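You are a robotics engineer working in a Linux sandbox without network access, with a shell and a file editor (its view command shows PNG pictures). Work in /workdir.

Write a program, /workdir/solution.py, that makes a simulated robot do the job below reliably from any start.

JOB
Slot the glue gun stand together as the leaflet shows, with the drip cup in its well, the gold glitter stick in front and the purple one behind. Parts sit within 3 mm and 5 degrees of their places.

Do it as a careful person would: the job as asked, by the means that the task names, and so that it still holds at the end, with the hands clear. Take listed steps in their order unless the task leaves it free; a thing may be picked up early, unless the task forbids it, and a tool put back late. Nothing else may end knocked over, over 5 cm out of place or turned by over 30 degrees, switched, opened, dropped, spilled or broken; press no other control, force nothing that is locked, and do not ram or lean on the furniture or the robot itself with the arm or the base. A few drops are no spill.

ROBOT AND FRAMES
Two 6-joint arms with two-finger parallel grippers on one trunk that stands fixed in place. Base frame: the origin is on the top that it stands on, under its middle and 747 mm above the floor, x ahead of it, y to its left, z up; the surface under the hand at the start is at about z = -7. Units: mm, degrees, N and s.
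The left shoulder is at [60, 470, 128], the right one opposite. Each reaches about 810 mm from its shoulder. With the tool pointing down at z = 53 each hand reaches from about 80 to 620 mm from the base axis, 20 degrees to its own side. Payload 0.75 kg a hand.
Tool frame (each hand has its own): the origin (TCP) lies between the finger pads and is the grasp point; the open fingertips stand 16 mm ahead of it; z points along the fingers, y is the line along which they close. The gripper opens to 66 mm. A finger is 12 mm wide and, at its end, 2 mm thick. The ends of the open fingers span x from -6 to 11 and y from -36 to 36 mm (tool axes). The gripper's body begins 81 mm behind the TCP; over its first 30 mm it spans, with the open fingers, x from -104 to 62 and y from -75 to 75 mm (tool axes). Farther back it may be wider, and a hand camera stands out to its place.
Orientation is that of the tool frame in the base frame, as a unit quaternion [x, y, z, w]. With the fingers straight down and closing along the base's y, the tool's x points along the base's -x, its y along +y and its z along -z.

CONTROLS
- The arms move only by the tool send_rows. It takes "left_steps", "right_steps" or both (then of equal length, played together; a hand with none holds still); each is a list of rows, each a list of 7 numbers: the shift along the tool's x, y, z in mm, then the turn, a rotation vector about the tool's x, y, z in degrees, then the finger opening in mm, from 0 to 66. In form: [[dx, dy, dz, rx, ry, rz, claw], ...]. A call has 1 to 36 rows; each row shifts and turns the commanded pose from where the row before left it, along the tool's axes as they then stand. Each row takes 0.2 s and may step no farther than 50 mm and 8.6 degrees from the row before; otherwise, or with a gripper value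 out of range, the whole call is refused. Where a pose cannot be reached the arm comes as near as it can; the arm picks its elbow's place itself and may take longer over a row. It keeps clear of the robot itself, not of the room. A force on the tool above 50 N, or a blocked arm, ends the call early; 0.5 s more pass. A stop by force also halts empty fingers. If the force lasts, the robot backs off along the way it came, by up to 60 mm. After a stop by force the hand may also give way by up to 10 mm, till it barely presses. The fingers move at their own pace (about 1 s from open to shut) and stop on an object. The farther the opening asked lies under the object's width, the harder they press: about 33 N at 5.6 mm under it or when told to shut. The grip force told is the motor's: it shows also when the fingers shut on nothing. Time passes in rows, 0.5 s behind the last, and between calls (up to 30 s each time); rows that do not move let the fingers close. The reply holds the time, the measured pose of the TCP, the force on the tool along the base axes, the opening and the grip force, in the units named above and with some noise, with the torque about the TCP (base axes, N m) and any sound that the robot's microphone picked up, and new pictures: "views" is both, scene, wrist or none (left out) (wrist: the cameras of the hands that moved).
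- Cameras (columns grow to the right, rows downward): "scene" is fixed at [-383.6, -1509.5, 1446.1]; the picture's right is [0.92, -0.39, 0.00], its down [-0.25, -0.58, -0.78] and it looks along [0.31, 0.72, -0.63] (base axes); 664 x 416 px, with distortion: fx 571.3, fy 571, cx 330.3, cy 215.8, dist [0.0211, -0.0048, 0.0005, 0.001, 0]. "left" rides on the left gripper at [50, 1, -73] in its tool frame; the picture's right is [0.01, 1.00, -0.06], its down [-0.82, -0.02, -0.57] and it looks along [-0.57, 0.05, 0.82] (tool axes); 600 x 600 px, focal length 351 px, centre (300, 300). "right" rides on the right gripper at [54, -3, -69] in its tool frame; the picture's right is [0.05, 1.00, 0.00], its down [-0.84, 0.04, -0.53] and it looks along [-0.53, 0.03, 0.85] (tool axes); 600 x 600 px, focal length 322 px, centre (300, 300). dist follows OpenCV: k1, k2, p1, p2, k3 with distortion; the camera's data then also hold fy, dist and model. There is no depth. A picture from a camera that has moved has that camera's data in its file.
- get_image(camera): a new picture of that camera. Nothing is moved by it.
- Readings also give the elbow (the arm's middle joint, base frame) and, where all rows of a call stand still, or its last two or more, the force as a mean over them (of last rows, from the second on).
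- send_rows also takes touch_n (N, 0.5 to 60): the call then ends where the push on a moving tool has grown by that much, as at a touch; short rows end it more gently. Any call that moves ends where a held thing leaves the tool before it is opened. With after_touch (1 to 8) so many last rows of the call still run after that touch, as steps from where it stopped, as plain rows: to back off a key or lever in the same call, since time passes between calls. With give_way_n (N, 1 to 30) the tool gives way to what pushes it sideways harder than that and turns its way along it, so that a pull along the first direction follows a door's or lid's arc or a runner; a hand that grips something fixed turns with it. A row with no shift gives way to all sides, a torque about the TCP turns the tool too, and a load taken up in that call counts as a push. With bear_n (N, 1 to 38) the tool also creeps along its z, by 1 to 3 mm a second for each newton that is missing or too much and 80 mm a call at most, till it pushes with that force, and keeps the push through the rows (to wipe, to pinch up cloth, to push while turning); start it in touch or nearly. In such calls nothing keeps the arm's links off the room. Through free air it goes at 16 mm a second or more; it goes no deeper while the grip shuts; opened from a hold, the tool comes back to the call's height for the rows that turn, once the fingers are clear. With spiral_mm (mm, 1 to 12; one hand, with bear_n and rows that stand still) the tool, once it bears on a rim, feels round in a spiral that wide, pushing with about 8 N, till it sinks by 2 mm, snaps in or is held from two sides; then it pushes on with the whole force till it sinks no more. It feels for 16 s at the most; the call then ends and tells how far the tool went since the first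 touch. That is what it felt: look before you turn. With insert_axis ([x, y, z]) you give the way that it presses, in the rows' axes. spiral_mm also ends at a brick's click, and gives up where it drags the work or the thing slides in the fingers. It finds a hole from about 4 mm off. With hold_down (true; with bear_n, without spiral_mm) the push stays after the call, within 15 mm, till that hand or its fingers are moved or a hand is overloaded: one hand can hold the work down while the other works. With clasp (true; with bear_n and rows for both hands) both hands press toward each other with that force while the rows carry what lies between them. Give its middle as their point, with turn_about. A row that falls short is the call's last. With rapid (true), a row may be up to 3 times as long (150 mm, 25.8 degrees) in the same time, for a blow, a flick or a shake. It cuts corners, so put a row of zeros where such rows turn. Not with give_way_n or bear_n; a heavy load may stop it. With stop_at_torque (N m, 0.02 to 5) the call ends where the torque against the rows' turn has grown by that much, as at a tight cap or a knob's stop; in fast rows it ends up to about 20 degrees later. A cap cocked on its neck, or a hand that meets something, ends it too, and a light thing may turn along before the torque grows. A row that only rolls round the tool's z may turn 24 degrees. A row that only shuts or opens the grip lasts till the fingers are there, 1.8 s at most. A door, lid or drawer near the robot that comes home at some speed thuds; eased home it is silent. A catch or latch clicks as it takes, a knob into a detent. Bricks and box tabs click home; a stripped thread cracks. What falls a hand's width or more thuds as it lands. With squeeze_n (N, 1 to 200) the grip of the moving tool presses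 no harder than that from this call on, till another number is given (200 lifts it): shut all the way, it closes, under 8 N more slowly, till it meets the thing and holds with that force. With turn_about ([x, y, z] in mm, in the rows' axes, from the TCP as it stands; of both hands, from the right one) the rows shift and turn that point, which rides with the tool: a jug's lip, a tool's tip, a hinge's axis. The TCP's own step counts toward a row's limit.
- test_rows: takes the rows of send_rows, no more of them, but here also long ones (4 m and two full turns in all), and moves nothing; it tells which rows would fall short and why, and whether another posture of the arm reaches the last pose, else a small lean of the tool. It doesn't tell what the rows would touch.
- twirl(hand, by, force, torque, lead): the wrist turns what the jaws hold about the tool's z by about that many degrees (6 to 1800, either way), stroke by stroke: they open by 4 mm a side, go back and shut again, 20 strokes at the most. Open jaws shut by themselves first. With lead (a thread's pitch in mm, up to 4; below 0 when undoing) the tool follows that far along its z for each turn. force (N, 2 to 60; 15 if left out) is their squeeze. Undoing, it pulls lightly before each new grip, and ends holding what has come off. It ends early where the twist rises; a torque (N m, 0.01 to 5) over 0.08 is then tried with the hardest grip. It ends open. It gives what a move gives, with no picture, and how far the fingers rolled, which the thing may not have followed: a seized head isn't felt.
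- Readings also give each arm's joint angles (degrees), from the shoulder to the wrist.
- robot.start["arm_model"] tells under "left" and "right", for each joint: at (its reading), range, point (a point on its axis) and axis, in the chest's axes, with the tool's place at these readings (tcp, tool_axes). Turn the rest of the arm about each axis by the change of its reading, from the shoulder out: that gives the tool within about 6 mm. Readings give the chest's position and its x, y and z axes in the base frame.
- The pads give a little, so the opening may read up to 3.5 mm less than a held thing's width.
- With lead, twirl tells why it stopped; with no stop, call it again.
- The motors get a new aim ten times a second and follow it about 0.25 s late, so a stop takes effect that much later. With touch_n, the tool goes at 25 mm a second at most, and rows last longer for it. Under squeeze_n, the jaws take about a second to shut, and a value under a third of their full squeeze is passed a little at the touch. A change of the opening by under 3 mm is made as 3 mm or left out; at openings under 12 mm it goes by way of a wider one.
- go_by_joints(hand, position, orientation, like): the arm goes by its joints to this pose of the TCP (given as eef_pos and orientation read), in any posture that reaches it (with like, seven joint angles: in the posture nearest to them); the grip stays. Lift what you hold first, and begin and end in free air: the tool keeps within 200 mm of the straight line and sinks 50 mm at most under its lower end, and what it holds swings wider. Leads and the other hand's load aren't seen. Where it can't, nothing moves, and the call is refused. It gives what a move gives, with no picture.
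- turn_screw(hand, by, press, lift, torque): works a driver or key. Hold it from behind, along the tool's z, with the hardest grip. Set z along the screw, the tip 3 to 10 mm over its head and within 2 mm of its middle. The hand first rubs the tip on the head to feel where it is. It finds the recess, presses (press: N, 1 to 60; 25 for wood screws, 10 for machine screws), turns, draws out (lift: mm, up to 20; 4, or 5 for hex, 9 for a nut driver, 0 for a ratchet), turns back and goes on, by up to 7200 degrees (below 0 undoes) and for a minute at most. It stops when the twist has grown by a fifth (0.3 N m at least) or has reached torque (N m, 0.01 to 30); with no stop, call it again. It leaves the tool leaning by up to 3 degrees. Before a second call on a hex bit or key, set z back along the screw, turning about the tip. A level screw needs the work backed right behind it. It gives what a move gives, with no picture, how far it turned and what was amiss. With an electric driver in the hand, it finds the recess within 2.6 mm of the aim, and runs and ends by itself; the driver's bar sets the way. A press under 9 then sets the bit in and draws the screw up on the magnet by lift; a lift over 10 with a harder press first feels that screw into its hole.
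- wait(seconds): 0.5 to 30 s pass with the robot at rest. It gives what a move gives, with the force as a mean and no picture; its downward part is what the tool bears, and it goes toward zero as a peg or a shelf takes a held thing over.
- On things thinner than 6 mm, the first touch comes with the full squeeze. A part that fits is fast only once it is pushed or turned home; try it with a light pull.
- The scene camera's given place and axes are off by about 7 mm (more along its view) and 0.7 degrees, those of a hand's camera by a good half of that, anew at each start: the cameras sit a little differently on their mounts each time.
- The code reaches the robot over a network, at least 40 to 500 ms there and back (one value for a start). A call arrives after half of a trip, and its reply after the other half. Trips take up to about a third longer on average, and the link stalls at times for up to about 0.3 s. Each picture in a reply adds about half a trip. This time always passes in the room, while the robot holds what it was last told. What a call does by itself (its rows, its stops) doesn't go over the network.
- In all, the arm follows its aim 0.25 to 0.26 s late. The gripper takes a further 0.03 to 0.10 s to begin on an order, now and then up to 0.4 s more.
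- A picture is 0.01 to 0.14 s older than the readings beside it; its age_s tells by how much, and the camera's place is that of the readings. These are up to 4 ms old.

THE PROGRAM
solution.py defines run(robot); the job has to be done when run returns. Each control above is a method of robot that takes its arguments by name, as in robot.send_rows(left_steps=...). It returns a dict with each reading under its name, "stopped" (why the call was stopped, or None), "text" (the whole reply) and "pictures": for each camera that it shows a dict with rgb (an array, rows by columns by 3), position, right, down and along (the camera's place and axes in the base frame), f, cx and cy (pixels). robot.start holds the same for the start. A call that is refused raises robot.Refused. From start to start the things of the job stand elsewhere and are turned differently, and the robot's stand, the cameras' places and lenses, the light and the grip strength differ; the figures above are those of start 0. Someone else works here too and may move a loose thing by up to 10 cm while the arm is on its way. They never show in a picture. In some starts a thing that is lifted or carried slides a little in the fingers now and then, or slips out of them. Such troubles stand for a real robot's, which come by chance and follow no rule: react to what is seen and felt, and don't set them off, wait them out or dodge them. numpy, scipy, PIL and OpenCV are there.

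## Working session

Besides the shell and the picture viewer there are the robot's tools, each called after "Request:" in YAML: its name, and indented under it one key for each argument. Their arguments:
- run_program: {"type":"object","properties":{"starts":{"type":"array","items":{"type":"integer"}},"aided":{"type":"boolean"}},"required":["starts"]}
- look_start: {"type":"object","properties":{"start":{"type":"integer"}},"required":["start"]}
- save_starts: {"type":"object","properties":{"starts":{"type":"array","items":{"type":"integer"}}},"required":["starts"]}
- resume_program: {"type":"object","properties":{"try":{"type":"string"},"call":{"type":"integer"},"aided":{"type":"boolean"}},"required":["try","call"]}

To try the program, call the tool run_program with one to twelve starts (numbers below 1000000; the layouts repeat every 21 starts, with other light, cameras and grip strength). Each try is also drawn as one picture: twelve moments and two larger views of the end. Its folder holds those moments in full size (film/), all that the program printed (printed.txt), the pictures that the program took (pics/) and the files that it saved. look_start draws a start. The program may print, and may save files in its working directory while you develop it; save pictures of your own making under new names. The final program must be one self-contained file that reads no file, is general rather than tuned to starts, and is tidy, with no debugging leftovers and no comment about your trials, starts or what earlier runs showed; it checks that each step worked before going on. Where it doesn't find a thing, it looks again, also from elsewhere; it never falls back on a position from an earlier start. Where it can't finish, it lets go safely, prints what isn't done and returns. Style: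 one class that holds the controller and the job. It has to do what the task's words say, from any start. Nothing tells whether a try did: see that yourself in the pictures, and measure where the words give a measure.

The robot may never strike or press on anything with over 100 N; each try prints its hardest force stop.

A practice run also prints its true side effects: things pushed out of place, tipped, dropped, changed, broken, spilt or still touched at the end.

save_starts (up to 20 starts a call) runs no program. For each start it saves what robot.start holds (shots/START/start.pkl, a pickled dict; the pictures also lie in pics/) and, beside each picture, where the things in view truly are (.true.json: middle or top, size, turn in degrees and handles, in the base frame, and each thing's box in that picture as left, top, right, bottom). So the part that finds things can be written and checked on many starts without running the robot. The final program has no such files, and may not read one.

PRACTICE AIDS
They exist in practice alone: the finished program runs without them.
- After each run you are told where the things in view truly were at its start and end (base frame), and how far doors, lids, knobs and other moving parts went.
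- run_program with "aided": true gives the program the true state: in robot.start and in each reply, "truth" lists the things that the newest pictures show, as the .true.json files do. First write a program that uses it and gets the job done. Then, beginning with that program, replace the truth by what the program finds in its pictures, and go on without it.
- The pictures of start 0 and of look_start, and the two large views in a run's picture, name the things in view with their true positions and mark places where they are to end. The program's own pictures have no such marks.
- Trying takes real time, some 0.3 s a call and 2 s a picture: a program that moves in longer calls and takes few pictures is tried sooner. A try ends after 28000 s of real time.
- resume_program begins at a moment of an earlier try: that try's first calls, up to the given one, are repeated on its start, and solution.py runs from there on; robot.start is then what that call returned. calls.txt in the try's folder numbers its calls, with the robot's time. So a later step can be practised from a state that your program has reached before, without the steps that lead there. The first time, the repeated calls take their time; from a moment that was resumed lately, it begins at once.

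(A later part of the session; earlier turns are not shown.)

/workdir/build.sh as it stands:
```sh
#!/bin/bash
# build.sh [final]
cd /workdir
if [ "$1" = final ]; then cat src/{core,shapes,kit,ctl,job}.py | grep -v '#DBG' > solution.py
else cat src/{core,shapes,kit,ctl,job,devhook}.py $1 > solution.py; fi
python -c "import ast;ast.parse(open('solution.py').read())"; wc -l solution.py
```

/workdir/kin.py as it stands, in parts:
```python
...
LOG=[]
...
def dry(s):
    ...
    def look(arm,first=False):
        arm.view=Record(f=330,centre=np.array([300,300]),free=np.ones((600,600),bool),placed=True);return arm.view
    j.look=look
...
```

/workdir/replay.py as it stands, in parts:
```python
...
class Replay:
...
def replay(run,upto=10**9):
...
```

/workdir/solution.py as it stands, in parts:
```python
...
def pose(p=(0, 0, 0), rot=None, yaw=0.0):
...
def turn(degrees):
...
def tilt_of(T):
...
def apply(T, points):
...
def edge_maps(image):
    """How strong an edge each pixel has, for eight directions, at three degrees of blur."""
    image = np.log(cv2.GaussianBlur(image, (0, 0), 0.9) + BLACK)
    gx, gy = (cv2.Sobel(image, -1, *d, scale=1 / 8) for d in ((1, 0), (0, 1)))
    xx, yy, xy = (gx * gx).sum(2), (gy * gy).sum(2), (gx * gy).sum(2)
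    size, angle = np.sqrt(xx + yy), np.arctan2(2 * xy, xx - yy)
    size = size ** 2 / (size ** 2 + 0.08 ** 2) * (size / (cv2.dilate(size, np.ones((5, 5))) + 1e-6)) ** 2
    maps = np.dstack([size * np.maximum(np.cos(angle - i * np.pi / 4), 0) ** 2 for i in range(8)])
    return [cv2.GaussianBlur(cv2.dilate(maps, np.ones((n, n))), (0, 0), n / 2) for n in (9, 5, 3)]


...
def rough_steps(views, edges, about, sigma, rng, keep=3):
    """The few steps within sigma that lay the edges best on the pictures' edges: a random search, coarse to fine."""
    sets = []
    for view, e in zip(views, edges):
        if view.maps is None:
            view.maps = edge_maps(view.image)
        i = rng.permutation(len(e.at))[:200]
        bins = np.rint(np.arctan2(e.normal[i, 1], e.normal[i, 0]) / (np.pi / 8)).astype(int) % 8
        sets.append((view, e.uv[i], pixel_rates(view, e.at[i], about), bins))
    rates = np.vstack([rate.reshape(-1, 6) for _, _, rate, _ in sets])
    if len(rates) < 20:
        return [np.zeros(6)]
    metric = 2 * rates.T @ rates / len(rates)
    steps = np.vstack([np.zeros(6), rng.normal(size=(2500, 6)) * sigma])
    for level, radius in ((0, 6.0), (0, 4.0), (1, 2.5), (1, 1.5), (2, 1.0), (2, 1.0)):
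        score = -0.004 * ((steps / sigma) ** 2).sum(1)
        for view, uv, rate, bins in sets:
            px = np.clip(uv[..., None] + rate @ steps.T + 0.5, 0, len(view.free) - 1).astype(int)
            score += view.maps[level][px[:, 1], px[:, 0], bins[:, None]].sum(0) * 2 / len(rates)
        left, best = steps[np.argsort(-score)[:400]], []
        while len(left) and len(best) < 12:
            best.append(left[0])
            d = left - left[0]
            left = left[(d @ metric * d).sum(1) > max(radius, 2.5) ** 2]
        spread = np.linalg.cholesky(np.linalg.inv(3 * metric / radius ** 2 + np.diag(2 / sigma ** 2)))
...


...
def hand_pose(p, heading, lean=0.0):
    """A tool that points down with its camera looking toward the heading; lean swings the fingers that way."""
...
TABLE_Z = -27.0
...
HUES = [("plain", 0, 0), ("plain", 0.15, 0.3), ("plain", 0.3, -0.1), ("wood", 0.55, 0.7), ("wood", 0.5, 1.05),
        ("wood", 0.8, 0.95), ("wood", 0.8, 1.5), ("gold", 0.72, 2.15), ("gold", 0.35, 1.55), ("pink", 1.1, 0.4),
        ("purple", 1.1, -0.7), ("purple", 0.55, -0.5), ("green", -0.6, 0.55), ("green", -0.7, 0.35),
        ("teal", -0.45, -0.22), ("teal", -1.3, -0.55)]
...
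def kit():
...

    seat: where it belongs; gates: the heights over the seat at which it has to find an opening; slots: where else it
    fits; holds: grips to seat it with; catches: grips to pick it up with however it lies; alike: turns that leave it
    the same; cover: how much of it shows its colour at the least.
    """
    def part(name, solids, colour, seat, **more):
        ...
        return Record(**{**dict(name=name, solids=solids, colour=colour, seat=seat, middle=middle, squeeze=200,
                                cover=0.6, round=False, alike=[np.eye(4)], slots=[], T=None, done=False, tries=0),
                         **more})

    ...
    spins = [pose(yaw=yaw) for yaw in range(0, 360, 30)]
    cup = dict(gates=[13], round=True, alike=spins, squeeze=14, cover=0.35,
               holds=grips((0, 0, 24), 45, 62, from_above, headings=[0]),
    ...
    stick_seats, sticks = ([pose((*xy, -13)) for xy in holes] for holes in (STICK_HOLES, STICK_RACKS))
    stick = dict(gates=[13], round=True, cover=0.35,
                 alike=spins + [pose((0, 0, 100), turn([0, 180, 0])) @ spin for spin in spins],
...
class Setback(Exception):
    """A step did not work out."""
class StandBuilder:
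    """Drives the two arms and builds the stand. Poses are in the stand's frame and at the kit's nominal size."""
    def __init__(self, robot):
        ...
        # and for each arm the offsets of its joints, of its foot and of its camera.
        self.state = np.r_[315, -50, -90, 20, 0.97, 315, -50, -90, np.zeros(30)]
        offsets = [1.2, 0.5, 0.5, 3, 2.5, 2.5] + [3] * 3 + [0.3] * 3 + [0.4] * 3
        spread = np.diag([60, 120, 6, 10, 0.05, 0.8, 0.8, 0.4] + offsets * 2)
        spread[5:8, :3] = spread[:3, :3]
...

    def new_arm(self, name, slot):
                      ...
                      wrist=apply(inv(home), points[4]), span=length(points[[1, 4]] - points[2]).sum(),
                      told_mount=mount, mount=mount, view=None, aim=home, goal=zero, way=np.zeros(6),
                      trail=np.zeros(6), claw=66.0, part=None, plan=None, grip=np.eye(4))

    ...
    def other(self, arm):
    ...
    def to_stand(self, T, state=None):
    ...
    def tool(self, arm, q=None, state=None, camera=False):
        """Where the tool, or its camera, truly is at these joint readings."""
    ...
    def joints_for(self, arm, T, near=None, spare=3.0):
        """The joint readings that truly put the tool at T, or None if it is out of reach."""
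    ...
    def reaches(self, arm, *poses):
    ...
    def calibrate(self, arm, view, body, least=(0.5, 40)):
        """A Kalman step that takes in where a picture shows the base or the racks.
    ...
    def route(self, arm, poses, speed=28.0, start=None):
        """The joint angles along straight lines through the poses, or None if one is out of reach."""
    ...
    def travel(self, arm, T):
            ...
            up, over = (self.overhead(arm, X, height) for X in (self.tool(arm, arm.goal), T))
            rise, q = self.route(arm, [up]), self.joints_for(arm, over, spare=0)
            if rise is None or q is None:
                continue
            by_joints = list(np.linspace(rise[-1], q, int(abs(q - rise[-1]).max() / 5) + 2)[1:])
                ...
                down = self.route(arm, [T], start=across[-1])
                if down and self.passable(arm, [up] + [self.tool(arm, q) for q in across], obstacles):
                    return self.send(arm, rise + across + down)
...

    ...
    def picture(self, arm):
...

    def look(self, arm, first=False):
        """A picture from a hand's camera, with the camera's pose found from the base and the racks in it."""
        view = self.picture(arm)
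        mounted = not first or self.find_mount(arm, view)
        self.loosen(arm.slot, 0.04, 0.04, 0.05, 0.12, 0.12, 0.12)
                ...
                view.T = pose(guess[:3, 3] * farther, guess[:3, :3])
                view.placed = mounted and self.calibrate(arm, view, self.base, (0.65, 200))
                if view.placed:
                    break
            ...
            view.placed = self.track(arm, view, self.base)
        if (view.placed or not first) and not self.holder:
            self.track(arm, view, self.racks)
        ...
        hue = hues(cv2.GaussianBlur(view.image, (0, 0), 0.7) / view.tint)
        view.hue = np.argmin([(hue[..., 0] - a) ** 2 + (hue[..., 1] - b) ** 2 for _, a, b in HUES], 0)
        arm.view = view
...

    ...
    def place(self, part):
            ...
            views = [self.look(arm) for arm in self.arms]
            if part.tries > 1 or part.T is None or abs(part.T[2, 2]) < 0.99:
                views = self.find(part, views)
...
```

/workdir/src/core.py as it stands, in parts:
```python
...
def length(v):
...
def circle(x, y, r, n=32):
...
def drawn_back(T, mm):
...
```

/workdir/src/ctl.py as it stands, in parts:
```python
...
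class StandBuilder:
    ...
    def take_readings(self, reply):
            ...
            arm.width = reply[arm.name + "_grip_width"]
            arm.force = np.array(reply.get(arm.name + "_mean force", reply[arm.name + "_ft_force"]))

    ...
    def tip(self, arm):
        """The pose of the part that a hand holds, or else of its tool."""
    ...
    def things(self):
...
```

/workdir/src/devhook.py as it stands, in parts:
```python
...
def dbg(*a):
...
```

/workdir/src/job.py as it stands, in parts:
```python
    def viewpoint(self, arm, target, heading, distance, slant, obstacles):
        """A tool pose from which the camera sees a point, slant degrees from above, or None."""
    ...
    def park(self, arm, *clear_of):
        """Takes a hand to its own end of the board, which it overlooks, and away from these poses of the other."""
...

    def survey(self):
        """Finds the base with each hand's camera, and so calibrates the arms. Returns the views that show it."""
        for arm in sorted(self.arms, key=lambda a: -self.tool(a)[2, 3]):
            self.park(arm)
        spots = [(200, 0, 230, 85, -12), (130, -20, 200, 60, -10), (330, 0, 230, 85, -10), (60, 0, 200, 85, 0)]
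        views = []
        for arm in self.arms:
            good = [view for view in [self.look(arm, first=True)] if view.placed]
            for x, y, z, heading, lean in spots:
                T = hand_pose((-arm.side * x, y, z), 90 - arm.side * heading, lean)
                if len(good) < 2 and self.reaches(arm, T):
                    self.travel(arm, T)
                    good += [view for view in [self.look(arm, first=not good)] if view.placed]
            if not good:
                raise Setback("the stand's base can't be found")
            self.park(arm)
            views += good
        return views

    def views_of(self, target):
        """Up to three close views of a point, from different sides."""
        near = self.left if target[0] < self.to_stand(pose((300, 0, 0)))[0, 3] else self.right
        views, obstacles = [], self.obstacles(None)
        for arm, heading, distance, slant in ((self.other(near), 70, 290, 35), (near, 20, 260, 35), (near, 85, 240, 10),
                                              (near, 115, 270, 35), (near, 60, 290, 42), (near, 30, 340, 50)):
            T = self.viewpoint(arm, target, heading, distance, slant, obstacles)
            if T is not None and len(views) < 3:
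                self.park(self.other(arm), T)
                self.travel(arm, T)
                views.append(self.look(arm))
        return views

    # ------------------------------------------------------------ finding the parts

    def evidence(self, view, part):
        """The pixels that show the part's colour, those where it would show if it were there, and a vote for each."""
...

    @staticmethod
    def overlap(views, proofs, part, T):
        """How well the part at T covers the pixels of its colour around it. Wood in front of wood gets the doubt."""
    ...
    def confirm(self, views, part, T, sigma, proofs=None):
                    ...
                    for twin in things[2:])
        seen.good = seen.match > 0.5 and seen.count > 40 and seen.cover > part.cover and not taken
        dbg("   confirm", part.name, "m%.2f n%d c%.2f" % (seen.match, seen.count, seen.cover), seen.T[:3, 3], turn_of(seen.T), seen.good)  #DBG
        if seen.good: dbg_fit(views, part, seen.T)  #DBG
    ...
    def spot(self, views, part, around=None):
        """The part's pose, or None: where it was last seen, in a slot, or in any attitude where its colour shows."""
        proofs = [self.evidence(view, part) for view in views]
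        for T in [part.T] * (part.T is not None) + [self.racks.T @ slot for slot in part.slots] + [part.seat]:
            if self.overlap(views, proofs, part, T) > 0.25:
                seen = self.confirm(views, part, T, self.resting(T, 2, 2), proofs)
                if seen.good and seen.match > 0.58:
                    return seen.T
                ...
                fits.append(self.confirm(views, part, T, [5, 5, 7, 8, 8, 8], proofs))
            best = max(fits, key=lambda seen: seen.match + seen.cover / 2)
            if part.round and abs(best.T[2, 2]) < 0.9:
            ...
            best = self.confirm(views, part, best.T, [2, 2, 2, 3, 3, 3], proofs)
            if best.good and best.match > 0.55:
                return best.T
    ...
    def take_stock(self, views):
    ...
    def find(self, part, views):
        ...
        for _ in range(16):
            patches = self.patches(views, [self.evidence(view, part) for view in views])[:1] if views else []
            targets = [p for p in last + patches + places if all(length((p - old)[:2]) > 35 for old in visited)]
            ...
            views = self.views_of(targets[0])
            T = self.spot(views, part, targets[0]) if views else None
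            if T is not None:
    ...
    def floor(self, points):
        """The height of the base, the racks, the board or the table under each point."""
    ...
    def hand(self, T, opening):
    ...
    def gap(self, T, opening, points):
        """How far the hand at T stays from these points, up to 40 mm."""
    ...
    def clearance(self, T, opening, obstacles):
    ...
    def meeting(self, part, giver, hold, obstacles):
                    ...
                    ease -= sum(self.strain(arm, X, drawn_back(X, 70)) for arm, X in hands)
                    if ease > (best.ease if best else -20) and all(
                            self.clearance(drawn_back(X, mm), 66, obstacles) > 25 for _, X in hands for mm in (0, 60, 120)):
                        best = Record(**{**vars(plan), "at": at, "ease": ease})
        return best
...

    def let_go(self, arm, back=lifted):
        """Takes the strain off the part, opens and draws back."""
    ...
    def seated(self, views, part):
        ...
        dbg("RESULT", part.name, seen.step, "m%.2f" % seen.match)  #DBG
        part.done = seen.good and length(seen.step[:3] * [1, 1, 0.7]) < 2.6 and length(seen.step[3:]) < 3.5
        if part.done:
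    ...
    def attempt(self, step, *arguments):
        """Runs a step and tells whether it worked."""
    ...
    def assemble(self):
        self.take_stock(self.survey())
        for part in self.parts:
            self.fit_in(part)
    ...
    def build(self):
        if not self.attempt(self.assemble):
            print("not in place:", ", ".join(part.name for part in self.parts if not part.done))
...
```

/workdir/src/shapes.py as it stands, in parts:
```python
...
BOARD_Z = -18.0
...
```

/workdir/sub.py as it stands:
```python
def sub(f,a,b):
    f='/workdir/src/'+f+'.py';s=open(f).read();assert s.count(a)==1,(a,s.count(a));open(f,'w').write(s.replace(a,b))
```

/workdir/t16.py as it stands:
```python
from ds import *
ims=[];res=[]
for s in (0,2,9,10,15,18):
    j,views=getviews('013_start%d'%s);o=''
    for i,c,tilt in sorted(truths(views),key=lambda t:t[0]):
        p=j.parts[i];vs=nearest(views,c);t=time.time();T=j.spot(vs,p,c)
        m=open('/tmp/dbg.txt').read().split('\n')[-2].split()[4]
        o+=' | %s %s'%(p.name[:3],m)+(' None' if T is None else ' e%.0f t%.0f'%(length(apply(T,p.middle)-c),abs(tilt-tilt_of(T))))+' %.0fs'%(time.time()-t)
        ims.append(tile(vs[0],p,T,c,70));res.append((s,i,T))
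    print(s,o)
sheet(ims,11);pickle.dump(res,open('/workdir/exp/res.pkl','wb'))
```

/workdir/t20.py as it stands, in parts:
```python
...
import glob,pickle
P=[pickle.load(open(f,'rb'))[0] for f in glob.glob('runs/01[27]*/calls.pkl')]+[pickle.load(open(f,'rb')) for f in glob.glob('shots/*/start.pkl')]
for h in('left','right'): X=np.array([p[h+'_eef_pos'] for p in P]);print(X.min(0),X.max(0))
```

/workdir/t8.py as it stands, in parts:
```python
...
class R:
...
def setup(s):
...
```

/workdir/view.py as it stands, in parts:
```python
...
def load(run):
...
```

```bash
cd /workdir && cat > e_.py <<'EOF'
from sub import sub
sub('ctl','''            rise, q = self.route(arm, [up]), self.joints_for(arm, over, spare=0)
            if rise is None or q is None:
                continue''','''            rise, q = self.route(arm, [up]) or [arm.goal], self.joints_for(arm, over, spare=0)
            if q is None:
                continue''')
sub('ctl','[up] + [self.tool(arm, q) for q in across]','[self.tool(arm, q) for q in rise[-1:] + across]')
sub('core','''    maps = np.dstack([size * np.maximum(np.cos(angle - i * np.pi / 4), 0) ** 2 for i in range(8)])
''','''    maps = np.dstack([(255 * size * np.maximum(np.cos(angle - i * np.pi / 4), 0) ** 2).astype("u1") for i in range(8)])
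''')
sub('core','.sum(0) * 2 / len(rates)','.sum(0) / 128 / len(rates)')
sub('ctl','for _, a, b in HUES], 0)','for _, a, b in HUES], 0).astype("u1")')
sub('ctl','def look(self, arm, first=False):','def look(self, arm):')
sub('ctl','        view = self.picture(arm)\n','        view, first = self.picture(arm), not arm.calibrated\n')
sub('ctl','''                view.placed = mounted and self.calibrate(arm, view, self.base, (0.65, 200))
''','''                arm.calibrated = view.placed = mounted and self.calibrate(arm, view, self.base, (0.65, 200))
''')
sub('ctl','if (view.placed or not first) and not self.holder:','if arm.calibrated and not self.holder:')
sub('ctl','''told_mount=mount, mount=mount, view=None, aim=home, goal=zero, way=np.zeros(6),
                      trail''','''told_mount=mount, mount=mount, calibrated=False, view=None, aim=home, goal=zero,
                      way=np.zeros(6), trail''')
s=open('src/job.py').read()
i=s.index('    def survey(self');k=s.index('    # ------------------------------------------------------------ finding')
s=s[:i]+'''    def survey(self):
        """Finds the base with each hand's camera, which calibrates the arms, and then the parts."""
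        for arm in sorted(self.arms, key=lambda a: -self.tool(a)[2, 3]):
            self.attempt(self.park, arm)
        spots = [(200, 0, 230, 85, -12), (130, -20, 200, 60, -10), (330, 0, 230, 85, -10), (60, 0, 200, 85, 0)]
        views = []
        for arm in self.arms:
            self.park(self.other(arm))
            good = [view for view in [self.look(arm)] if view.placed]
            for x, y, z, heading, lean in spots:
                T = hand_pose((-arm.side * x, y, z), 90 - arm.side * heading, lean)
                if len(good) < 2 and self.reaches(arm, T) and self.attempt(self.travel, arm, T):
                    good += [view for view in [self.look(arm)] if view.placed]
            self.park(arm)
            views += good
        if not all(arm.calibrated for arm in self.arms):
            raise Setback("the stand's base can't be found")
        self.take_stock(views)

    def views_of(self, target):
        """Up to three close views of a point, from different sides."""
        near = self.left if target[0] < self.to_stand(pose((300, 0, 0)))[0, 3] else self.right
        views, obstacles = [], self.obstacles(None)
        for arm, heading, distance, slant in ((self.other(near), 70, 290, 35), (near, 20, 260, 35), (near, 85, 240, 10),
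                                              (near, 115, 270, 35), (near, 60, 290, 42), (near, 30, 340, 50)):
            T = self.viewpoint(arm, target, heading, distance, slant, obstacles)
            if T is not None and len(views) < 3:
                if self.attempt(self.park, self.other(arm), T) and self.attempt(self.travel, arm, T):
                    views.append(self.look(arm))
        return views or [self.look(arm) for arm in self.arms]

'''+s[k:]
open('src/job.py','w').write(s)
sub('job','self.spot(views, part, targets[0]) if views else None','self.spot(views, part, targets[0])')
sub('job','for view in views])[:1] if views else []','for view in views])[:1]')
sub('job','''        seen.good = seen.match > 0.5 and seen.count > 40 and seen.cover > part.cover and not taken
''','''        seen.score = seen.match + seen.cover / 2
        seen.good = seen.match > 0.45 and seen.cover > 0.3 and seen.score > 0.8 and seen.count > 40 and not taken
''')
sub('job','''        proofs = [self.evidence(view, part) for view in views]
        for T in''','''        proofs, sure = [self.evidence(view, part) for view in views], 1.0 if part.colour == "wood" else 0.85
        for T in''')
sub('job','if seen.good and seen.match > 0.58:','if seen.good and seen.match > 0.58 and seen.score > sure:')
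sub('job','key=lambda seen: seen.match + seen.cover / 2)','key=lambda seen: seen.score * self.possible(part, seen.T))')
sub('job','if best.good and best.match > 0.55:','if best.good and best.score > sure and self.possible(part, best.T):')
sub('job','''    @staticmethod
    def patches(''','''    def possible(self, part, T):
        """Whether the part at T is neither sunk into what is under it nor high in the air."""
        points = apply(T, part.solids[0].at)
        return TABLE_Z - 5 < points[:, 2].min() < 95 and np.percentile(points[:, 2] - self.floor(points), 45) > -3

    @staticmethod
    def patches(''')
sub('job','''        self.take_stock(self.survey())
''','')
sub('job','if not self.attempt(self.assemble):','if not (any(self.attempt(self.survey) for _ in range(3)) and self.attempt(self.assemble)):')
sub('kit',''' alike: turns that leave it
    the same; cover: how much of it shows its colour at the least.''',''' alike: turns that leave it
    the same.''')
sub('kit','''                                cover=0.6, round=False, alike=[np.eye(4)], slots=[], T=None, done=False, tries=0),
                         **more})''','''                                round=False, alike=[np.eye(4)], slots=[], T=None, done=False, tries=0), **more})''')
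sub('kit',' squeeze=14, cover=0.35,',' squeeze=14,')
sub('kit','round=True, cover=0.35,','round=True,')
for f in ('exp/e4.py',):
    s=open(f).read().replace('self.take_stock(self.survey())','self.survey()');open(f,'w').write(s)
s=open('kin.py').read().replace("placed=True);return arm.view","placed=True);arm.calibrated=True;return arm.view");open('kin.py','w').write(s)
EOF
python e_.py && ./build.sh && (timeout 500 python t16.py > /tmp/k1 2>&1 & python - <<'EOF'
import resource,replay,tracemalloc
m=lambda:resource.getrusage(resource.RUSAGE_SELF).ru_maxrss/1024
import solution;print('import',m());r=replay.Replay('017_start2111');print('load',m())
j=solution.StandBuilder(r)
try: j.build()
except replay.End as e: print(e)
print(m())
EOF
wait; cat /tmp/k1)
```

```text
1451 solution.py
import 80.33203125
load 123.83203125
240
283.078125
Traceback (most recent call last):
  File "/workdir/t16.py", line 7, in <module>
    m=open('/tmp/dbg.txt').read().split('\n')[-2].split()[4]
      ~~~~~~~~~~~~~~~~~~~~~~~~~~~~~~~~~~~~~~~~~~~~~~~~~~~^^^
IndexError: list index out of range
```

Request:
save_starts:
  starts: [6300,6301,6302,6303,6304,6305,6306,6307,6308,6309,6310,6311,6312,6313,6314,6315,6316,6317,6318,6319]

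```text
shots/6300: start.pkl, pics/000_scene.true.json, pics/000_right.true.json, pics/000_left.true.json
shots/6301: start.pkl, pics/000_scene.true.json, pics/000_right.true.json, pics/000_left.true.json
shots/6302: start.pkl, pics/000_scene.true.json, pics/000_right.true.json, pics/000_left.true.json
shots/6303: start.pkl, pics/000_scene.true.json, pics/000_right.true.json, pics/000_left.true.json
shots/6304: start.pkl, pics/000_scene.true.json, pics/000_right.true.json, pics/000_left.true.json
shots/6305: start.pkl, pics/000_scene.true.json, pics/000_right.true.json, pics/000_left.true.json
shots/6306: start.pkl, pics/000_scene.true.json, pics/000_right.true.json, pics/000_left.true.json
shots/6307: start.pkl, pics/000_scene.true.json, pics/000_right.true.json, pics/000_left.true.json
shots/6308: start.pkl, pics/000_scene.true.json, pics/000_right.true.json, pics/000_left.true.json
shots/6309: start.pkl, pics/000_scene.true.json, pics/000_right.true.json, pics/000_left.true.json
shots/6310: start.pkl, pics/000_scene.true.json, pics/000_right.true.json, pics/000_left.true.json
shots/6311: start.pkl, pics/000_scene.true.json, pics/000_right.true.json, pics/000_left.true.json
shots/6312: start.pkl, pics/000_scene.true.json, pics/000_right.true.json, pics/000_left.true.json
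shots/6313: start.pkl, pics/000_scene.true.json, pics/000_right.true.json, pics/000_left.true.json
shots/6314: start.pkl, pics/000_scene.true.json, pics/000_right.true.json, pics/000_left.true.json
shots/6315: start.pkl, pics/000_scene.true.json, pics/000_right.true.json, pics/000_left.true.json
shots/6316: start.pkl, pics/000_scene.true.json, pics/000_right.true.json, pics/000_left.true.json
shots/6317: start.pkl, pics/000_scene.true.json, pics/000_right.true.json, pics/000_left.true.json
shots/6318: start.pkl, pics/000_scene.true.json, pics/000_right.true.json, pics/000_left.true.json
shots/6319: start.pkl, pics/000_scene.true.json, pics/000_right.true.json, pics/000_left.true.json
```

```bash
cd /workdir && sed -i "s#exp/res.pkl#exp/res2.pkl#; s#+' %.0fs'%(time.time()-t)##" t16.py && timeout 560 python t16.py
```

```text
0  | bac m0.79 e2 t0 | bac m0.84 e180 t75 | noz m0.84 e2 t0 | bar m0.79 e2 t0 | dri m0.78 e1 t0 | gol m0.70 e2 t0 | pur m0.84 e2 t0
2  | bac m0.73 e2 t1 | bac m0.69 e107 t2 | noz m0.83 e1 t0 | bar m0.82 e1 t0 | dri m0.79 e1 t0 | gol m0.60 e5 t6 | pur m0.81 e1 t0
9  | bac m0.80 e2 t0 | bac m0.00 None | noz m0.87 e1 t0 | bar m0.87 e2 t0 | dri m0.85 e1 t0 | gol m0.75 e1 t0 | pur m0.85 e1 t0
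10  | bac m0.82 e2 t0 | bac m0.75 e112 t0 | noz m0.83 e1 t0 | bar m0.82 e0 t0 | dri m0.79 e1 t0 | gol m0.72 e0 t0 | pur m0.77 e1 t180
15  | bac m0.70 None | bac m0.77 e0 t0 | noz m0.80 e1 t0 | bar m0.76 e0 t0 | dri m0.73 e1 t0 | gol m0.71 e1 t0 | pur m0.47 e2 t3
18  | bac m0.73 e2 t0 | bac m0.76 e2 t0 | noz m0.76 e1 t0 | bar m0.78 e1 t0 | dri m0.74 e2 t0 | gol m0.47 None | pur m0.59 e1 t0
```

```bash
cd /workdir && cat > t22.py <<'EOF'
from kin import *
import kin
ss=eval(sys.argv[1])
for s in ss:
    st=pickle.load(open(f'shots/{s}/start.pkl','rb'));tr=setup(s).state[:5].copy()
    j=StandBuilder(R(st));LOG.clear();pl=[int(bool(j.look(a).placed)) for a in j.arms];o='%d %s m%s e%.0f'%(s,pl,np.array([a[3] for a in LOG if a[0]=='mount']),length((j.state[:5]-tr)[[0,1,3]]))
    j=dry(s);rng=np.random.default_rng(s)
    while True:
        c=np.array([rng.uniform(-200,-20),rng.uniform(80,135)])+rng.uniform(-80,80,2)
        pts=np.c_[circle(*c,30),np.zeros(32)]
        if (j.floor(pts)==BOARD_Z).all(): break
    j.parts[4].T=pose((*c,-19))
    if s%2: j.parts[2].T=pose((227,-20,-18),yaw=90+rng.uniform(-20,20))
    LOG.clear();j.assemble()
    print(o,np.round(c),' '.join('%s%s(%.0f)'%(a[2][0],a[3][5:],a[-1]) for a in LOG if a[0]=='plan'),'gap%.0f'%j.mingap,j.rows)
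EOF
(DBG=/tmp/d1 timeout 500 python t22.py 'range(6300,6310)' > /tmp/k1 2>&1 & timeout 500 python t22.py 'range(6310,6320)' > /tmp/k2 2>&1; wait; cat /tmp/k1 /tmp/k2 | cut -c1-170)
```

```text
6300 [1, 1] m[0.93 0.93] e8 [-139.  111.] l10(11) l10(12) r0(12) r0(13) l0(12) r0(13) r0(13) gap21 869
6301 [1, 1] m[0.91 0.9 ] e7 [-179.  118.] l20(10) l10(11) r0(9) r0(13) l0(12) r0(13) r0(13) gap20 879
6302 [1, 0] m[0.91 0.88] e6 [-261.   88.] l0(13) l0(13) r0(11) r0(13) l0(12) r0(13) r0(13) gap19 868
6303 [1, 1] m[0.93 0.9 ] e4 [-183.   91.] l10(12) l0(13) r0(10) r0(13) l0(12) r0(13) r0(13) gap28 875
6304 [1, 1] m[0.92 0.89] e4 [-88. 164.] l20(9) l20(10) r0(12) r0(13) l20(8) r0(13) r0(13) gap18 893
6305 [1, 1] m[0.94 0.93] e7 [-181.  105.] l10(11) l10(12) r0(11) r0(13) l0(12) r0(13) r0(13) gap25 882
6306 [1, 1] m[0.92 0.9 ] e8 [-61. 157.] l20(9) l20(10) r0(12) r0(13) l20(8) r0(13) r0(13) gap22 893
6307 [1, 1] m[0.89 0.9 ] e12 [-140.   42.] l20(10) l10(11) r0(10) r0(13) l0(12) r0(13) r0(13) gap21 874
6308 [1, 1] m[0.89 0.93] e5 [-200.  158.] l0(12) l0(13) r0(11) r0(13) l0(12) r0(13) r0(13) gap17 867
6309 [1, 1] m[0.85 0.88] e4 [-83. 100.] l20(10) l10(11) r0(10) r0(13) l10(10) r0(13) r0(13) gap27 887
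6310 [1, 1] m[0.91 0.87] e7 [ 11. 114.] l20(10) l20(10) r0(12) r0(13) r0(12) r0(13) r0(13) gap16 899
6311 [1, 1] m[0.87 0.9 ] e8 [-155.  106.] l10(10) l10(12) r0(11) r0(13) l0(12) r0(13) r0(13) gap20 887
6312 [1, 1] m[0.94 0.89] e4 [-33. 113.] l10(11) l10(12) r0(11) r0(13) r0(10) r0(13) r0(13) gap-2 895
6313 [1, 1] m[0.93 0.94] e4 [-115.  112.] r20(9) r10(10) r0(10) r0(13) r10(10) r0(13) r0(13) gap-28 952
6314 [1, 1] m[0.92 0.89] e3 [-173.  147.] r30(8) r20(8) r0(12) r0(13) l10(10) r0(13) r0(13) gap-4 951
6315 [1, 1] m[0.93 0.92] e9 [-149.  138.] l20(10) l10(11) r0(9) r0(13) l0(12) r0(13) r0(13) gap31 884
6316 [1, 1] m[0.9  0.91] e3 [-123.  159.] l10(11) l10(12) r0(12) r0(13) l0(12) r0(13) r0(13) gap29 882
6317 [0, 0] m[0.89 0.91] e82 [-76. 107.] r20(9) r10(10) r0(10) r0(13) r0(12) r0(13) r0(13) gap-27 944
6318 [1, 1] m[0.91 0.92] e9 [ 11. 101.] l10(11) l10(12) r0(12) r0(13) r0(10) r0(13) r0(13) gap11 908
6319 [1, 0] m[0.89 0.91] e6 [-38. 141.] r20(9) r10(11) r0(11) r0(13) r0(12) r0(13) r0(13) gap-25 943
```

```bash
cd /workdir && sed -i "s/'gap%.0f'%j.mingap,j.rows/'gap%.0f'%j.mingap,j.where if j.mingap<12 else ''/" t22.py && (timeout 500 python t22.py '[6312,6313,6314]' > /tmp/k1 2>&1 & timeout 500 python t22.py '[6317,6319]' > /tmp/k2 2>&1; wait; cat /tmp/k1 /tmp/k2 | cut -c80-220); grep -h -c "robot's body\|other arm\|other hand" runs/017_*/dbg.txt | tr '\n' ' '
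```

```text
(13) r0(13) gap-2 fit_in:1391>attempt:1377>clear_hands:1353>park:886>travel:762
r0(13) r0(13) gap-28 fit_in:1390>attempt:1377>place:1370>put:1317>travel:762
0(13) r0(13) gap-4 fit_in:1390>attempt:1377>place:1370>put:1317>travel:762
(13) r0(13) gap-27 fit_in:1390>attempt:1377>place:1370>put:1317>travel:762
13) r0(13) gap-25 fit_in:1390>attempt:1377>place:1370>put:1317>travel:762
0 0 0 0 0 0 0 0 0 0 0 0 
```

```bash
cd /workdir && cat > e_.py <<'EOF'
from sub import sub
sub('job','''        out = max([270 - arm.side * x / 3] + [260 - arm.side * drawn_back(T, mm)[0, 3]
                                              for T in clear_of for mm in (0, 160)])''','''        out = max([270 - arm.side * x / 3] + [260 - arm.side * drawn_back(T, mm)[0, 3]
                                              for T in (self.tool(self.other(arm)), *clear_of) for mm in (0, 160)])''')
sub('ctl','''        arm.trail, obstacles = np.zeros(6), self.obstacles(arm.part)
''','''        arm.trail, other = np.zeros(6), self.other(arm)
        obstacles = np.vstack([self.obstacles(arm.part), self.hand(self.tool(other), round(other.claw))])
''')
EOF
python e_.py; ./build.sh; (timeout 500 python t22.py 'range(6300,6310)' > /tmp/k1 2>&1 & timeout 500 python t22.py 'range(6310,6320)' > /tmp/k2 2>&1; wait; cat /tmp/k1 /tmp/k2 | sed 's/ \[.*gap/ gap/' | tr '\n' ';')
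```

```text
1452 solution.py
6300 gap21 ;6301 gap20 ;6302 gap19 ;6303 gap28 ;6304 gap24 ;6305 gap25 ;6306 gap22 ;6307 gap21 ;6308 gap19 ;6309 gap27 ;the left hand has no free way;the left hand has no free way;the left hand has no free way;the left hand has no free way;the left hand has no free way;the left hand has no free way;the left hand has no free way;the left hand has no free way;the left hand has no free way;the left hand has no free way;the left hand has no free way;the left hand has no free way;the left hand has no free way;the left hand has no free way;the left hand has no free way;the left hand has no free way;the left hand has no free way;the left hand has no free way;the left hand has no free way;the left hand has no free way;the left hand has no free way;the left hand has no free way;the left hand has no free way;the left hand has no free way;the left hand has no free way;the left hand has no free way;the left hand has no free way;the left hand has no free way;the left hand has no free way;the left hand has no free way;the left hand has no free way;the left hand has no free way;the left hand has no free way;Traceback (most recent call last):;  File "/workdir/t22.py", line 14, in <module>;    LOG.clear();j.assemble();                ~~~~~~~~~~^^;  File "/workdir/solution.py", line 1406, in assemble;    self.fit_in(part);    ~~~~~~~~~~~^^^^^^;  File "/workdir/solution.py", line 1388, in fit_in;    raise Setback(f"giving up on the {part.name}");solution.Setback: giving up on the nozzle rest;
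```

```bash
cd /workdir && cat > e_.py <<'EOF'
from sub import sub
sub('ctl','''        arm.trail, other = np.zeros(6), self.other(arm)
        obstacles = np.vstack([self.obstacles(arm.part), self.hand(self.tool(other), round(other.claw))])
''','''        arm.trail, obstacles = np.zeros(6), self.obstacles(arm.part)
''')
sub('ctl','''        return all(self.clearance(T, round(arm.claw), obstacles) > 18 for T in poses)
''','''        opening, other = round(arm.claw), self.hand(self.tool(self.other(arm)), round(self.other(arm).claw))
        least = min(self.gap(self.tool(arm), opening, other) - 4, 8)
        return all(self.clearance(T, opening, obstacles) > 18 and self.gap(T, opening, other) > least for T in poses)
''')
sub('job','''            if not arm.part:
                self.park(arm)
''','''        for arm in self.arms:
            if not arm.part:
                self.attempt(self.park, arm)
''')
EOF
python e_.py; ./build.sh; (timeout 500 python t22.py 'range(6310,6315)' > /tmp/k1 2>&1 & timeout 500 python t22.py 'range(6315,6320)' > /tmp/k2 2>&1; wait; cat /tmp/k1 /tmp/k2 | uniq -c | sed 's/ \[.*gap/ gap/' | tr -s ' ' | tr '\n' ';' | cut -c1-1500)
```

```text
1454 solution.py
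 1 6310 gap16 ; 1 6311 gap20 ; 1 6312 gap15 ; 1 6313 gap8 fit_in:1394>attempt:1380>clear_hands:1356>attempt:1380>park:888>travel:764; 1 6314 gap27 ; 1 6315 gap31 ; 1 6316 gap29 ; 1 6317 gap26 ; 1 6318 gap27 ; 1 6319 gap27 ;
```

```bash
cd /workdir && cat > rs.py <<'EOF'
# rs.py PREFIX: per run retries per put, worst final errors, setbacks
import glob,re,sys,numpy as np,pickle
for f in sorted(glob.glob('runs/%s*/dbg.txt'%sys.argv[1])):
    o=[];r='';E=[]
    for l in open(f):
        if 'RETRY' in l: r+='R' if 'rim' in l else 'm'
        if 'pushed' in l: o.append(r or '-');r=''
        if 'SETBACK' in l: o.append(r+'!');r=''
        if 'RESULT' in l: E.append([float(x) for x in re.search(r'\[([^\]]*)\] m',l.split('RESULT')[1])[1].split()])
    E=np.array(E[-5:]) if E else np.zeros((1,6))
    try:
        C=pickle.load(open(f.replace('dbg.txt','calls.pkl'),'rb'))[1];F=max(np.linalg.norm(c[h+'_ft_force']) for _,_,c in C for h in('left','right') if h+'_ft_force' in c)
    except Exception: F=0
    print(f.split('/')[1][9:],' '.join(o),'e%.1f/%.1f'%(np.linalg.norm(E[:,:3],axis=1).max(),np.linalg.norm(E[:,3:],axis=1).max()),'F%.0f'%F)
EOF
python rs.py 017
```

```text
2111 m m mm mm Rm - m e1.1/0.3 F24
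2112 ! e0.0/0.0 F10
2114 m - m - e0.5/0.3 F0
2116 m R m m ! - mm - e1.1/0.4 F22
2117 - m - - m - - e1.1/0.7 F20
2119 - m - - - - - e1.1/0.5 F22
4201 m mm mmm - mRm - - e1.2/0.8 F20
4204 - mm - - - - - e1.0/0.5 F20
4206 mmmmRR - - - - m - e1.1/0.7 F24
4207 mmmm ! mR - m m - mm e1.1/0.3 F22
4213 R - - - m - - e1.1/0.7 F23
4218 R - - m - - - e1.1/0.5 F24
```

```bash
cd /workdir && python - <<'EOF'
import glob,re,numpy as np
from scipy.spatial.transform import Rotation as R
for f in sorted(glob.glob('runs/01[4567]*/dbg.txt')):
    G=[];g=[]
    for l in open(f):
        m=re.search(r'confirm drip cup m(\S+) n(\d+) c(\S+) \[(.*?)\] \[(.*?)\]',l)
        if m: g.append((float(m[1])+float(m[3])/2,R.from_rotvec(np.array(m[5].split(),float),degrees=True).as_matrix()[2,2],int(m[2])))
        elif g: G.append(np.array(g));g=[]
    print(f[5:-8],' '.join('%.2f/%.2f(%d/%d)'%(g[g[:,1]>.9,0].max(initial=0),g[g[:,1]<.9,0].max(initial=0),g[g[:,1]>.9,2].max(initial=0),g[g[:,1]<-.9,2].max(initial=0)) for g in G if len(g)>8),end='; ')
EOF
```

```text
014_start1278 1.05/0.95(507/310) 0.38/0.64(28/44); 014_start324 0.91/0.93(337/267) 0.96/0.93(176/123) 0.98/0.94(186/130) 0.83/0.71(90/57) 0.98/0.94(182/119) 0.97/0.96(188/130); 014_start642 1.16/1.00(580/447); 014_start960 1.17/0.96(579/404); 015_start0 1.11/0.96(397/254) 1.31/1.17(427/286); 015_start10 1.11/0.99(554/414) 1.33/1.18(427/351); 015_start2 1.13/0.97(579/443) 1.23/0.92(428/265); 016_start13 1.18/0.94(558/300) 1.31/1.15(425/347); 016_start15 1.06/0.86(579/308) 1.29/1.12(412/322); 016_start2 1.13/0.99(579/443) 1.12/0.95(432/343); 016_start9 1.04/0.99(364/273) 1.12/0.94(431/346) 1.26/1.09(420/337); 017_start2111 1.16/0.92(580/331); 017_start2112 ; 017_start2114 1.14/0.99(500/306); 017_start2116 1.16/0.94(517/307) 1.21/1.05(432/342);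 017_start2117 1.11/0.95(516/288); 017_start2119 1.10/0.93(540/310); 017_start4201 1.11/0.93(535/328); 017_start4204 1.11/0.90(580/366); 017_start4206 1.06/0.92(553/373); 017_start4207 1.12/0.95(514/315); 017_start4213 1.07/0.91(580/405); 017_start4218 1.04/0.93(506/333); 
```

```bash
cd /workdir && cat > e_.py <<'EOF'
from sub import sub
sub('job','or abs(part.T[2, 2]) < 0.99:','or tilt_of(part.T) > 8:')
sub('job','key=lambda seen: seen.score * self.possible(part, seen.T))','key=lambda seen: (self.possible(part, seen.T), seen.score + np.log1p(seen.count) / 7))')
sub('ctl','''        self.state = np.r_[315, -50, -90, 20, 0.97, 315, -50, -90, np.zeros(30)]''','''        # The first guess is only that the board lies crosswise in front of the robot.
        self.state = np.r_[300, 0, -90, 20, 1, 300, 0, -90, np.zeros(30)]''')
sub('ctl','[60, 120, 6, 10, 0.05,','[60, 150, 6, 10, 0.06,')
import pickle
from solution import *
res=pickle.load(open('exp/res.pkl','rb'))[:44]
res+=[(0,4,pose([-100,120,8],turn([180,0,0]))),(0,4,pose([-100,120,5],turn([90,0,0]))),(13,4,pose([-100,120,5],turn([0,90,0])))]
pickle.dump(res,open('exp/res.pkl','wb'))
EOF
python e_.py; ./build.sh; cat > t23.py <<'EOF'
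from kin import *
o=''
for s in [*range(20),*range(6300,6320)]:
    st=pickle.load(open(f'shots/{s}/start.pkl','rb'));tr=setup(s).state[:5].copy()
    j=StandBuilder(R(st));pl=[int(bool(j.look(a).placed)) for a in j.arms];o+='%d%d:%.0f '%(*pl,length((j.state[:5]-tr)[[0,1,3]]))
print(o)
EOF
(timeout 550 python -u kin.py '[44,45,46]' > /tmp/k1 2>&1 & timeout 500 python t23.py > /tmp/k2 2>&1; wait; cat /tmp/k1 /tmp/k2 | cut -c1-600)
```

```text
1455 solution.py
44 0 drip c [-100.  120.   -6.] t180 v 3 l0/w45(6) r90/w45(4) ok gap7 take:1211>let_go:1224 4s
45 0 drip c [-100.  106.    5.] t90 v 3 l0/w45(6) r45/w45(5) ok gap1 take:1199>creep:728>go:715 2s
46 13 drip c [-86. 120.   5.] t90 v 3 l30/w45(4) r60/w45(5) ok gap3 take:1211>let_go:1224 2s
11:8 11:8 10:7 11:6 11:5 10:4 11:9 11:9 11:5 11:6 01:4 11:8 11:4 10:8 11:2 11:7 11:6 01:11 11:11 10:5 11:7 11:9 00:17 11:5 11:4 11:7 11:10 11:12 11:6 11:4 10:11 11:8 11:4 11:4 11:3 11:9 11:5 00:133 11:9 10:5 
```

```bash
cd /workdir && ./build.sh final && awk 'length>120 {print FILENAME": "FNR": "length}' solution.py; python -m pyflakes solution.py 2>&1 | head; sed -n '/def clear_hands/,$p' solution.py; sed -n '/def park/,/def survey/p' solution.py
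```

```text
1403 solution.py
solution.py: 1112: 124
python3.13: No module named pyflakes
    def clear_hands(self):
        """Lifts the hands off the work and parks those that hold nothing."""
        for arm in sorted(self.arms, key=lambda a: a.part is not None):
            if arm.part and not self.holding(arm):
                self.things()
                arm.part, arm.grip = None, np.eye(4)
            if self.holder and not arm.part:
                self.withdraw(arm, drawn_back)
            elif self.tool(arm)[2, 3] < 100:
                self.withdraw(arm)
        for arm in self.arms:
            if not arm.part:
                self.attempt(self.park, arm)

    def place(self, part):
        if not self.holder:
            views = [self.look(arm) for arm in self.arms]
            if part.tries > 1 or part.T is None or tilt_of(part.T) > 8:
                views = self.find(part, views)
                if self.seated(views, part):
                    return
            self.take_stock(views)
        for _ in range(5):
            plan = self.plan_grip(part)
            if plan.arm is self.holder:
                plan.arm.plan = plan
            else:
                self.take(part, plan)
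            if plan.seat is not None:
                return self.put(plan.arm)
            self.watch(plan.arm, 3, both=False)
        raise Setback(f"the {part.name} can't be turned upright")

    def attempt(self, step, *arguments):
        """Runs a step and tells whether it worked."""
        try:
            step(*arguments)
            return True
        except (Setback, self.robot.Refused) as setback:
            print(setback)
            return False

    def fit_in(self, part):
        while not part.done:
            if part.tries == 6:
                raise Setback(f"giving up on the {part.name}")
            part.tries += 1
            held = self.holder
            self.attempt(self.place, part)
            self.attempt(self.clear_hands)
            if self.holder and (held or part.tries == 6):
                self.attempt(self.set_down, self.holder)
                self.attempt(self.clear_hands)

    def inspect(self):
        """Checks that nothing was upset after it was seated. The rests bear on the sides, so they vouch for them."""
        views = self.views_of(np.array([15, 0, 20]))
        for part in self.parts[2:]:
            self.seated(views, part)
        self.clear_hands()

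    def assemble(self):
        for part in self.parts:
            self.fit_in(part)
        self.attempt(self.inspect)
        for part in self.parts:
            self.fit_in(part)

    def build(self):
        if not (any(self.attempt(self.survey) for _ in range(3)) and self.attempt(self.assemble)):
            print("not in place:", ", ".join(part.name for part in self.parts if not part.done))


def run(robot):
    StandBuilder(robot).build()
    def park(self, arm, *clear_of):
        """Takes a hand to its own end of the board, which it overlooks, and away from these poses of the other."""
        x, y, _ = self.to_stand(pose((300, 0, 0)))[:3, 3]
        out = max([270 - arm.side * x / 3] + [260 - arm.side * drawn_back(T, mm)[0, 3]
                                              for T in (self.tool(self.other(arm)), *clear_of) for mm in (0, 160)])
        T = hand_pose((-arm.side * out, y, 220), 90 - arm.side * 85)
        if length(step_to(T, self.tool(arm))) > 25 or arm.claw < 66:
            self.travel(arm, T)
            self.set_claw(arm, 66)

    def survey(self):
```

```bash
cd /workdir && cat > e_.py <<'EOF'
from sub import sub
sub('job','''                self.things()
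                arm.part, arm.grip = None, np.eye(4)
''','''                self.note_release(arm)
''')
sub('job','''        self.things()
        arm.part, arm.grip = None, np.eye(4)
''','''        self.note_release(arm)
''')
sub('job','''    def let_go(self''','''    def note_release(self, arm):
        if arm.part:
            arm.part.T = self.tip(arm)
        arm.part, arm.grip = None, np.eye(4)

    def let_go(self''')
sub('job','length(seen.step[:3] * [1, 1, 0.7]) < 2.6','length(seen.step[:3]) < 2.6')
sub('job','''                    if ease > (best.ease if best else -20) and all(
                            self.clearance(drawn_back(X, mm), 66, obstacles) > 25 for _, X in hands for mm in (0, 60, 120)):
''','''                    room = (self.clearance(drawn_back(X, mm), 66, obstacles) for _, X in hands for mm in (0, 60, 120))
                    if ease > (best.ease if best else -20) and min(room) > 25:
''')
sub('job','''        if not (any(self.attempt(self.survey) for _ in range(3)) and self.attempt(self.assemble)):
''','''        ready = any(self.attempt(self.survey) for _ in range(3))
        if not (ready and self.attempt(self.assemble)):
''')
sub('job','except (Setback, self.robot.Refused) as','except (Setback, self.robot.Refused, np.linalg.LinAlgError) as')
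s=open('src/core.py').read()
open('src/core.py','w').write('''"""Builds the glue gun stand in the leaflet's order: sides, nozzle rest, barrel rest, drip cup, glitter sticks.

The kit's shapes are fitted to the edges in the hand cameras' pictures. That finds the parts and, through a Kalman
filter, corrects the arms' readings. One hand carries a part while both cameras measure it over its seat. A part that
has fallen over is picked up as it lies and passed from hand to hand till it is upright.
"""
'''+s)
EOF
python e_.py; ./build.sh exp/e4.py
```

```text
1492 solution.py
```

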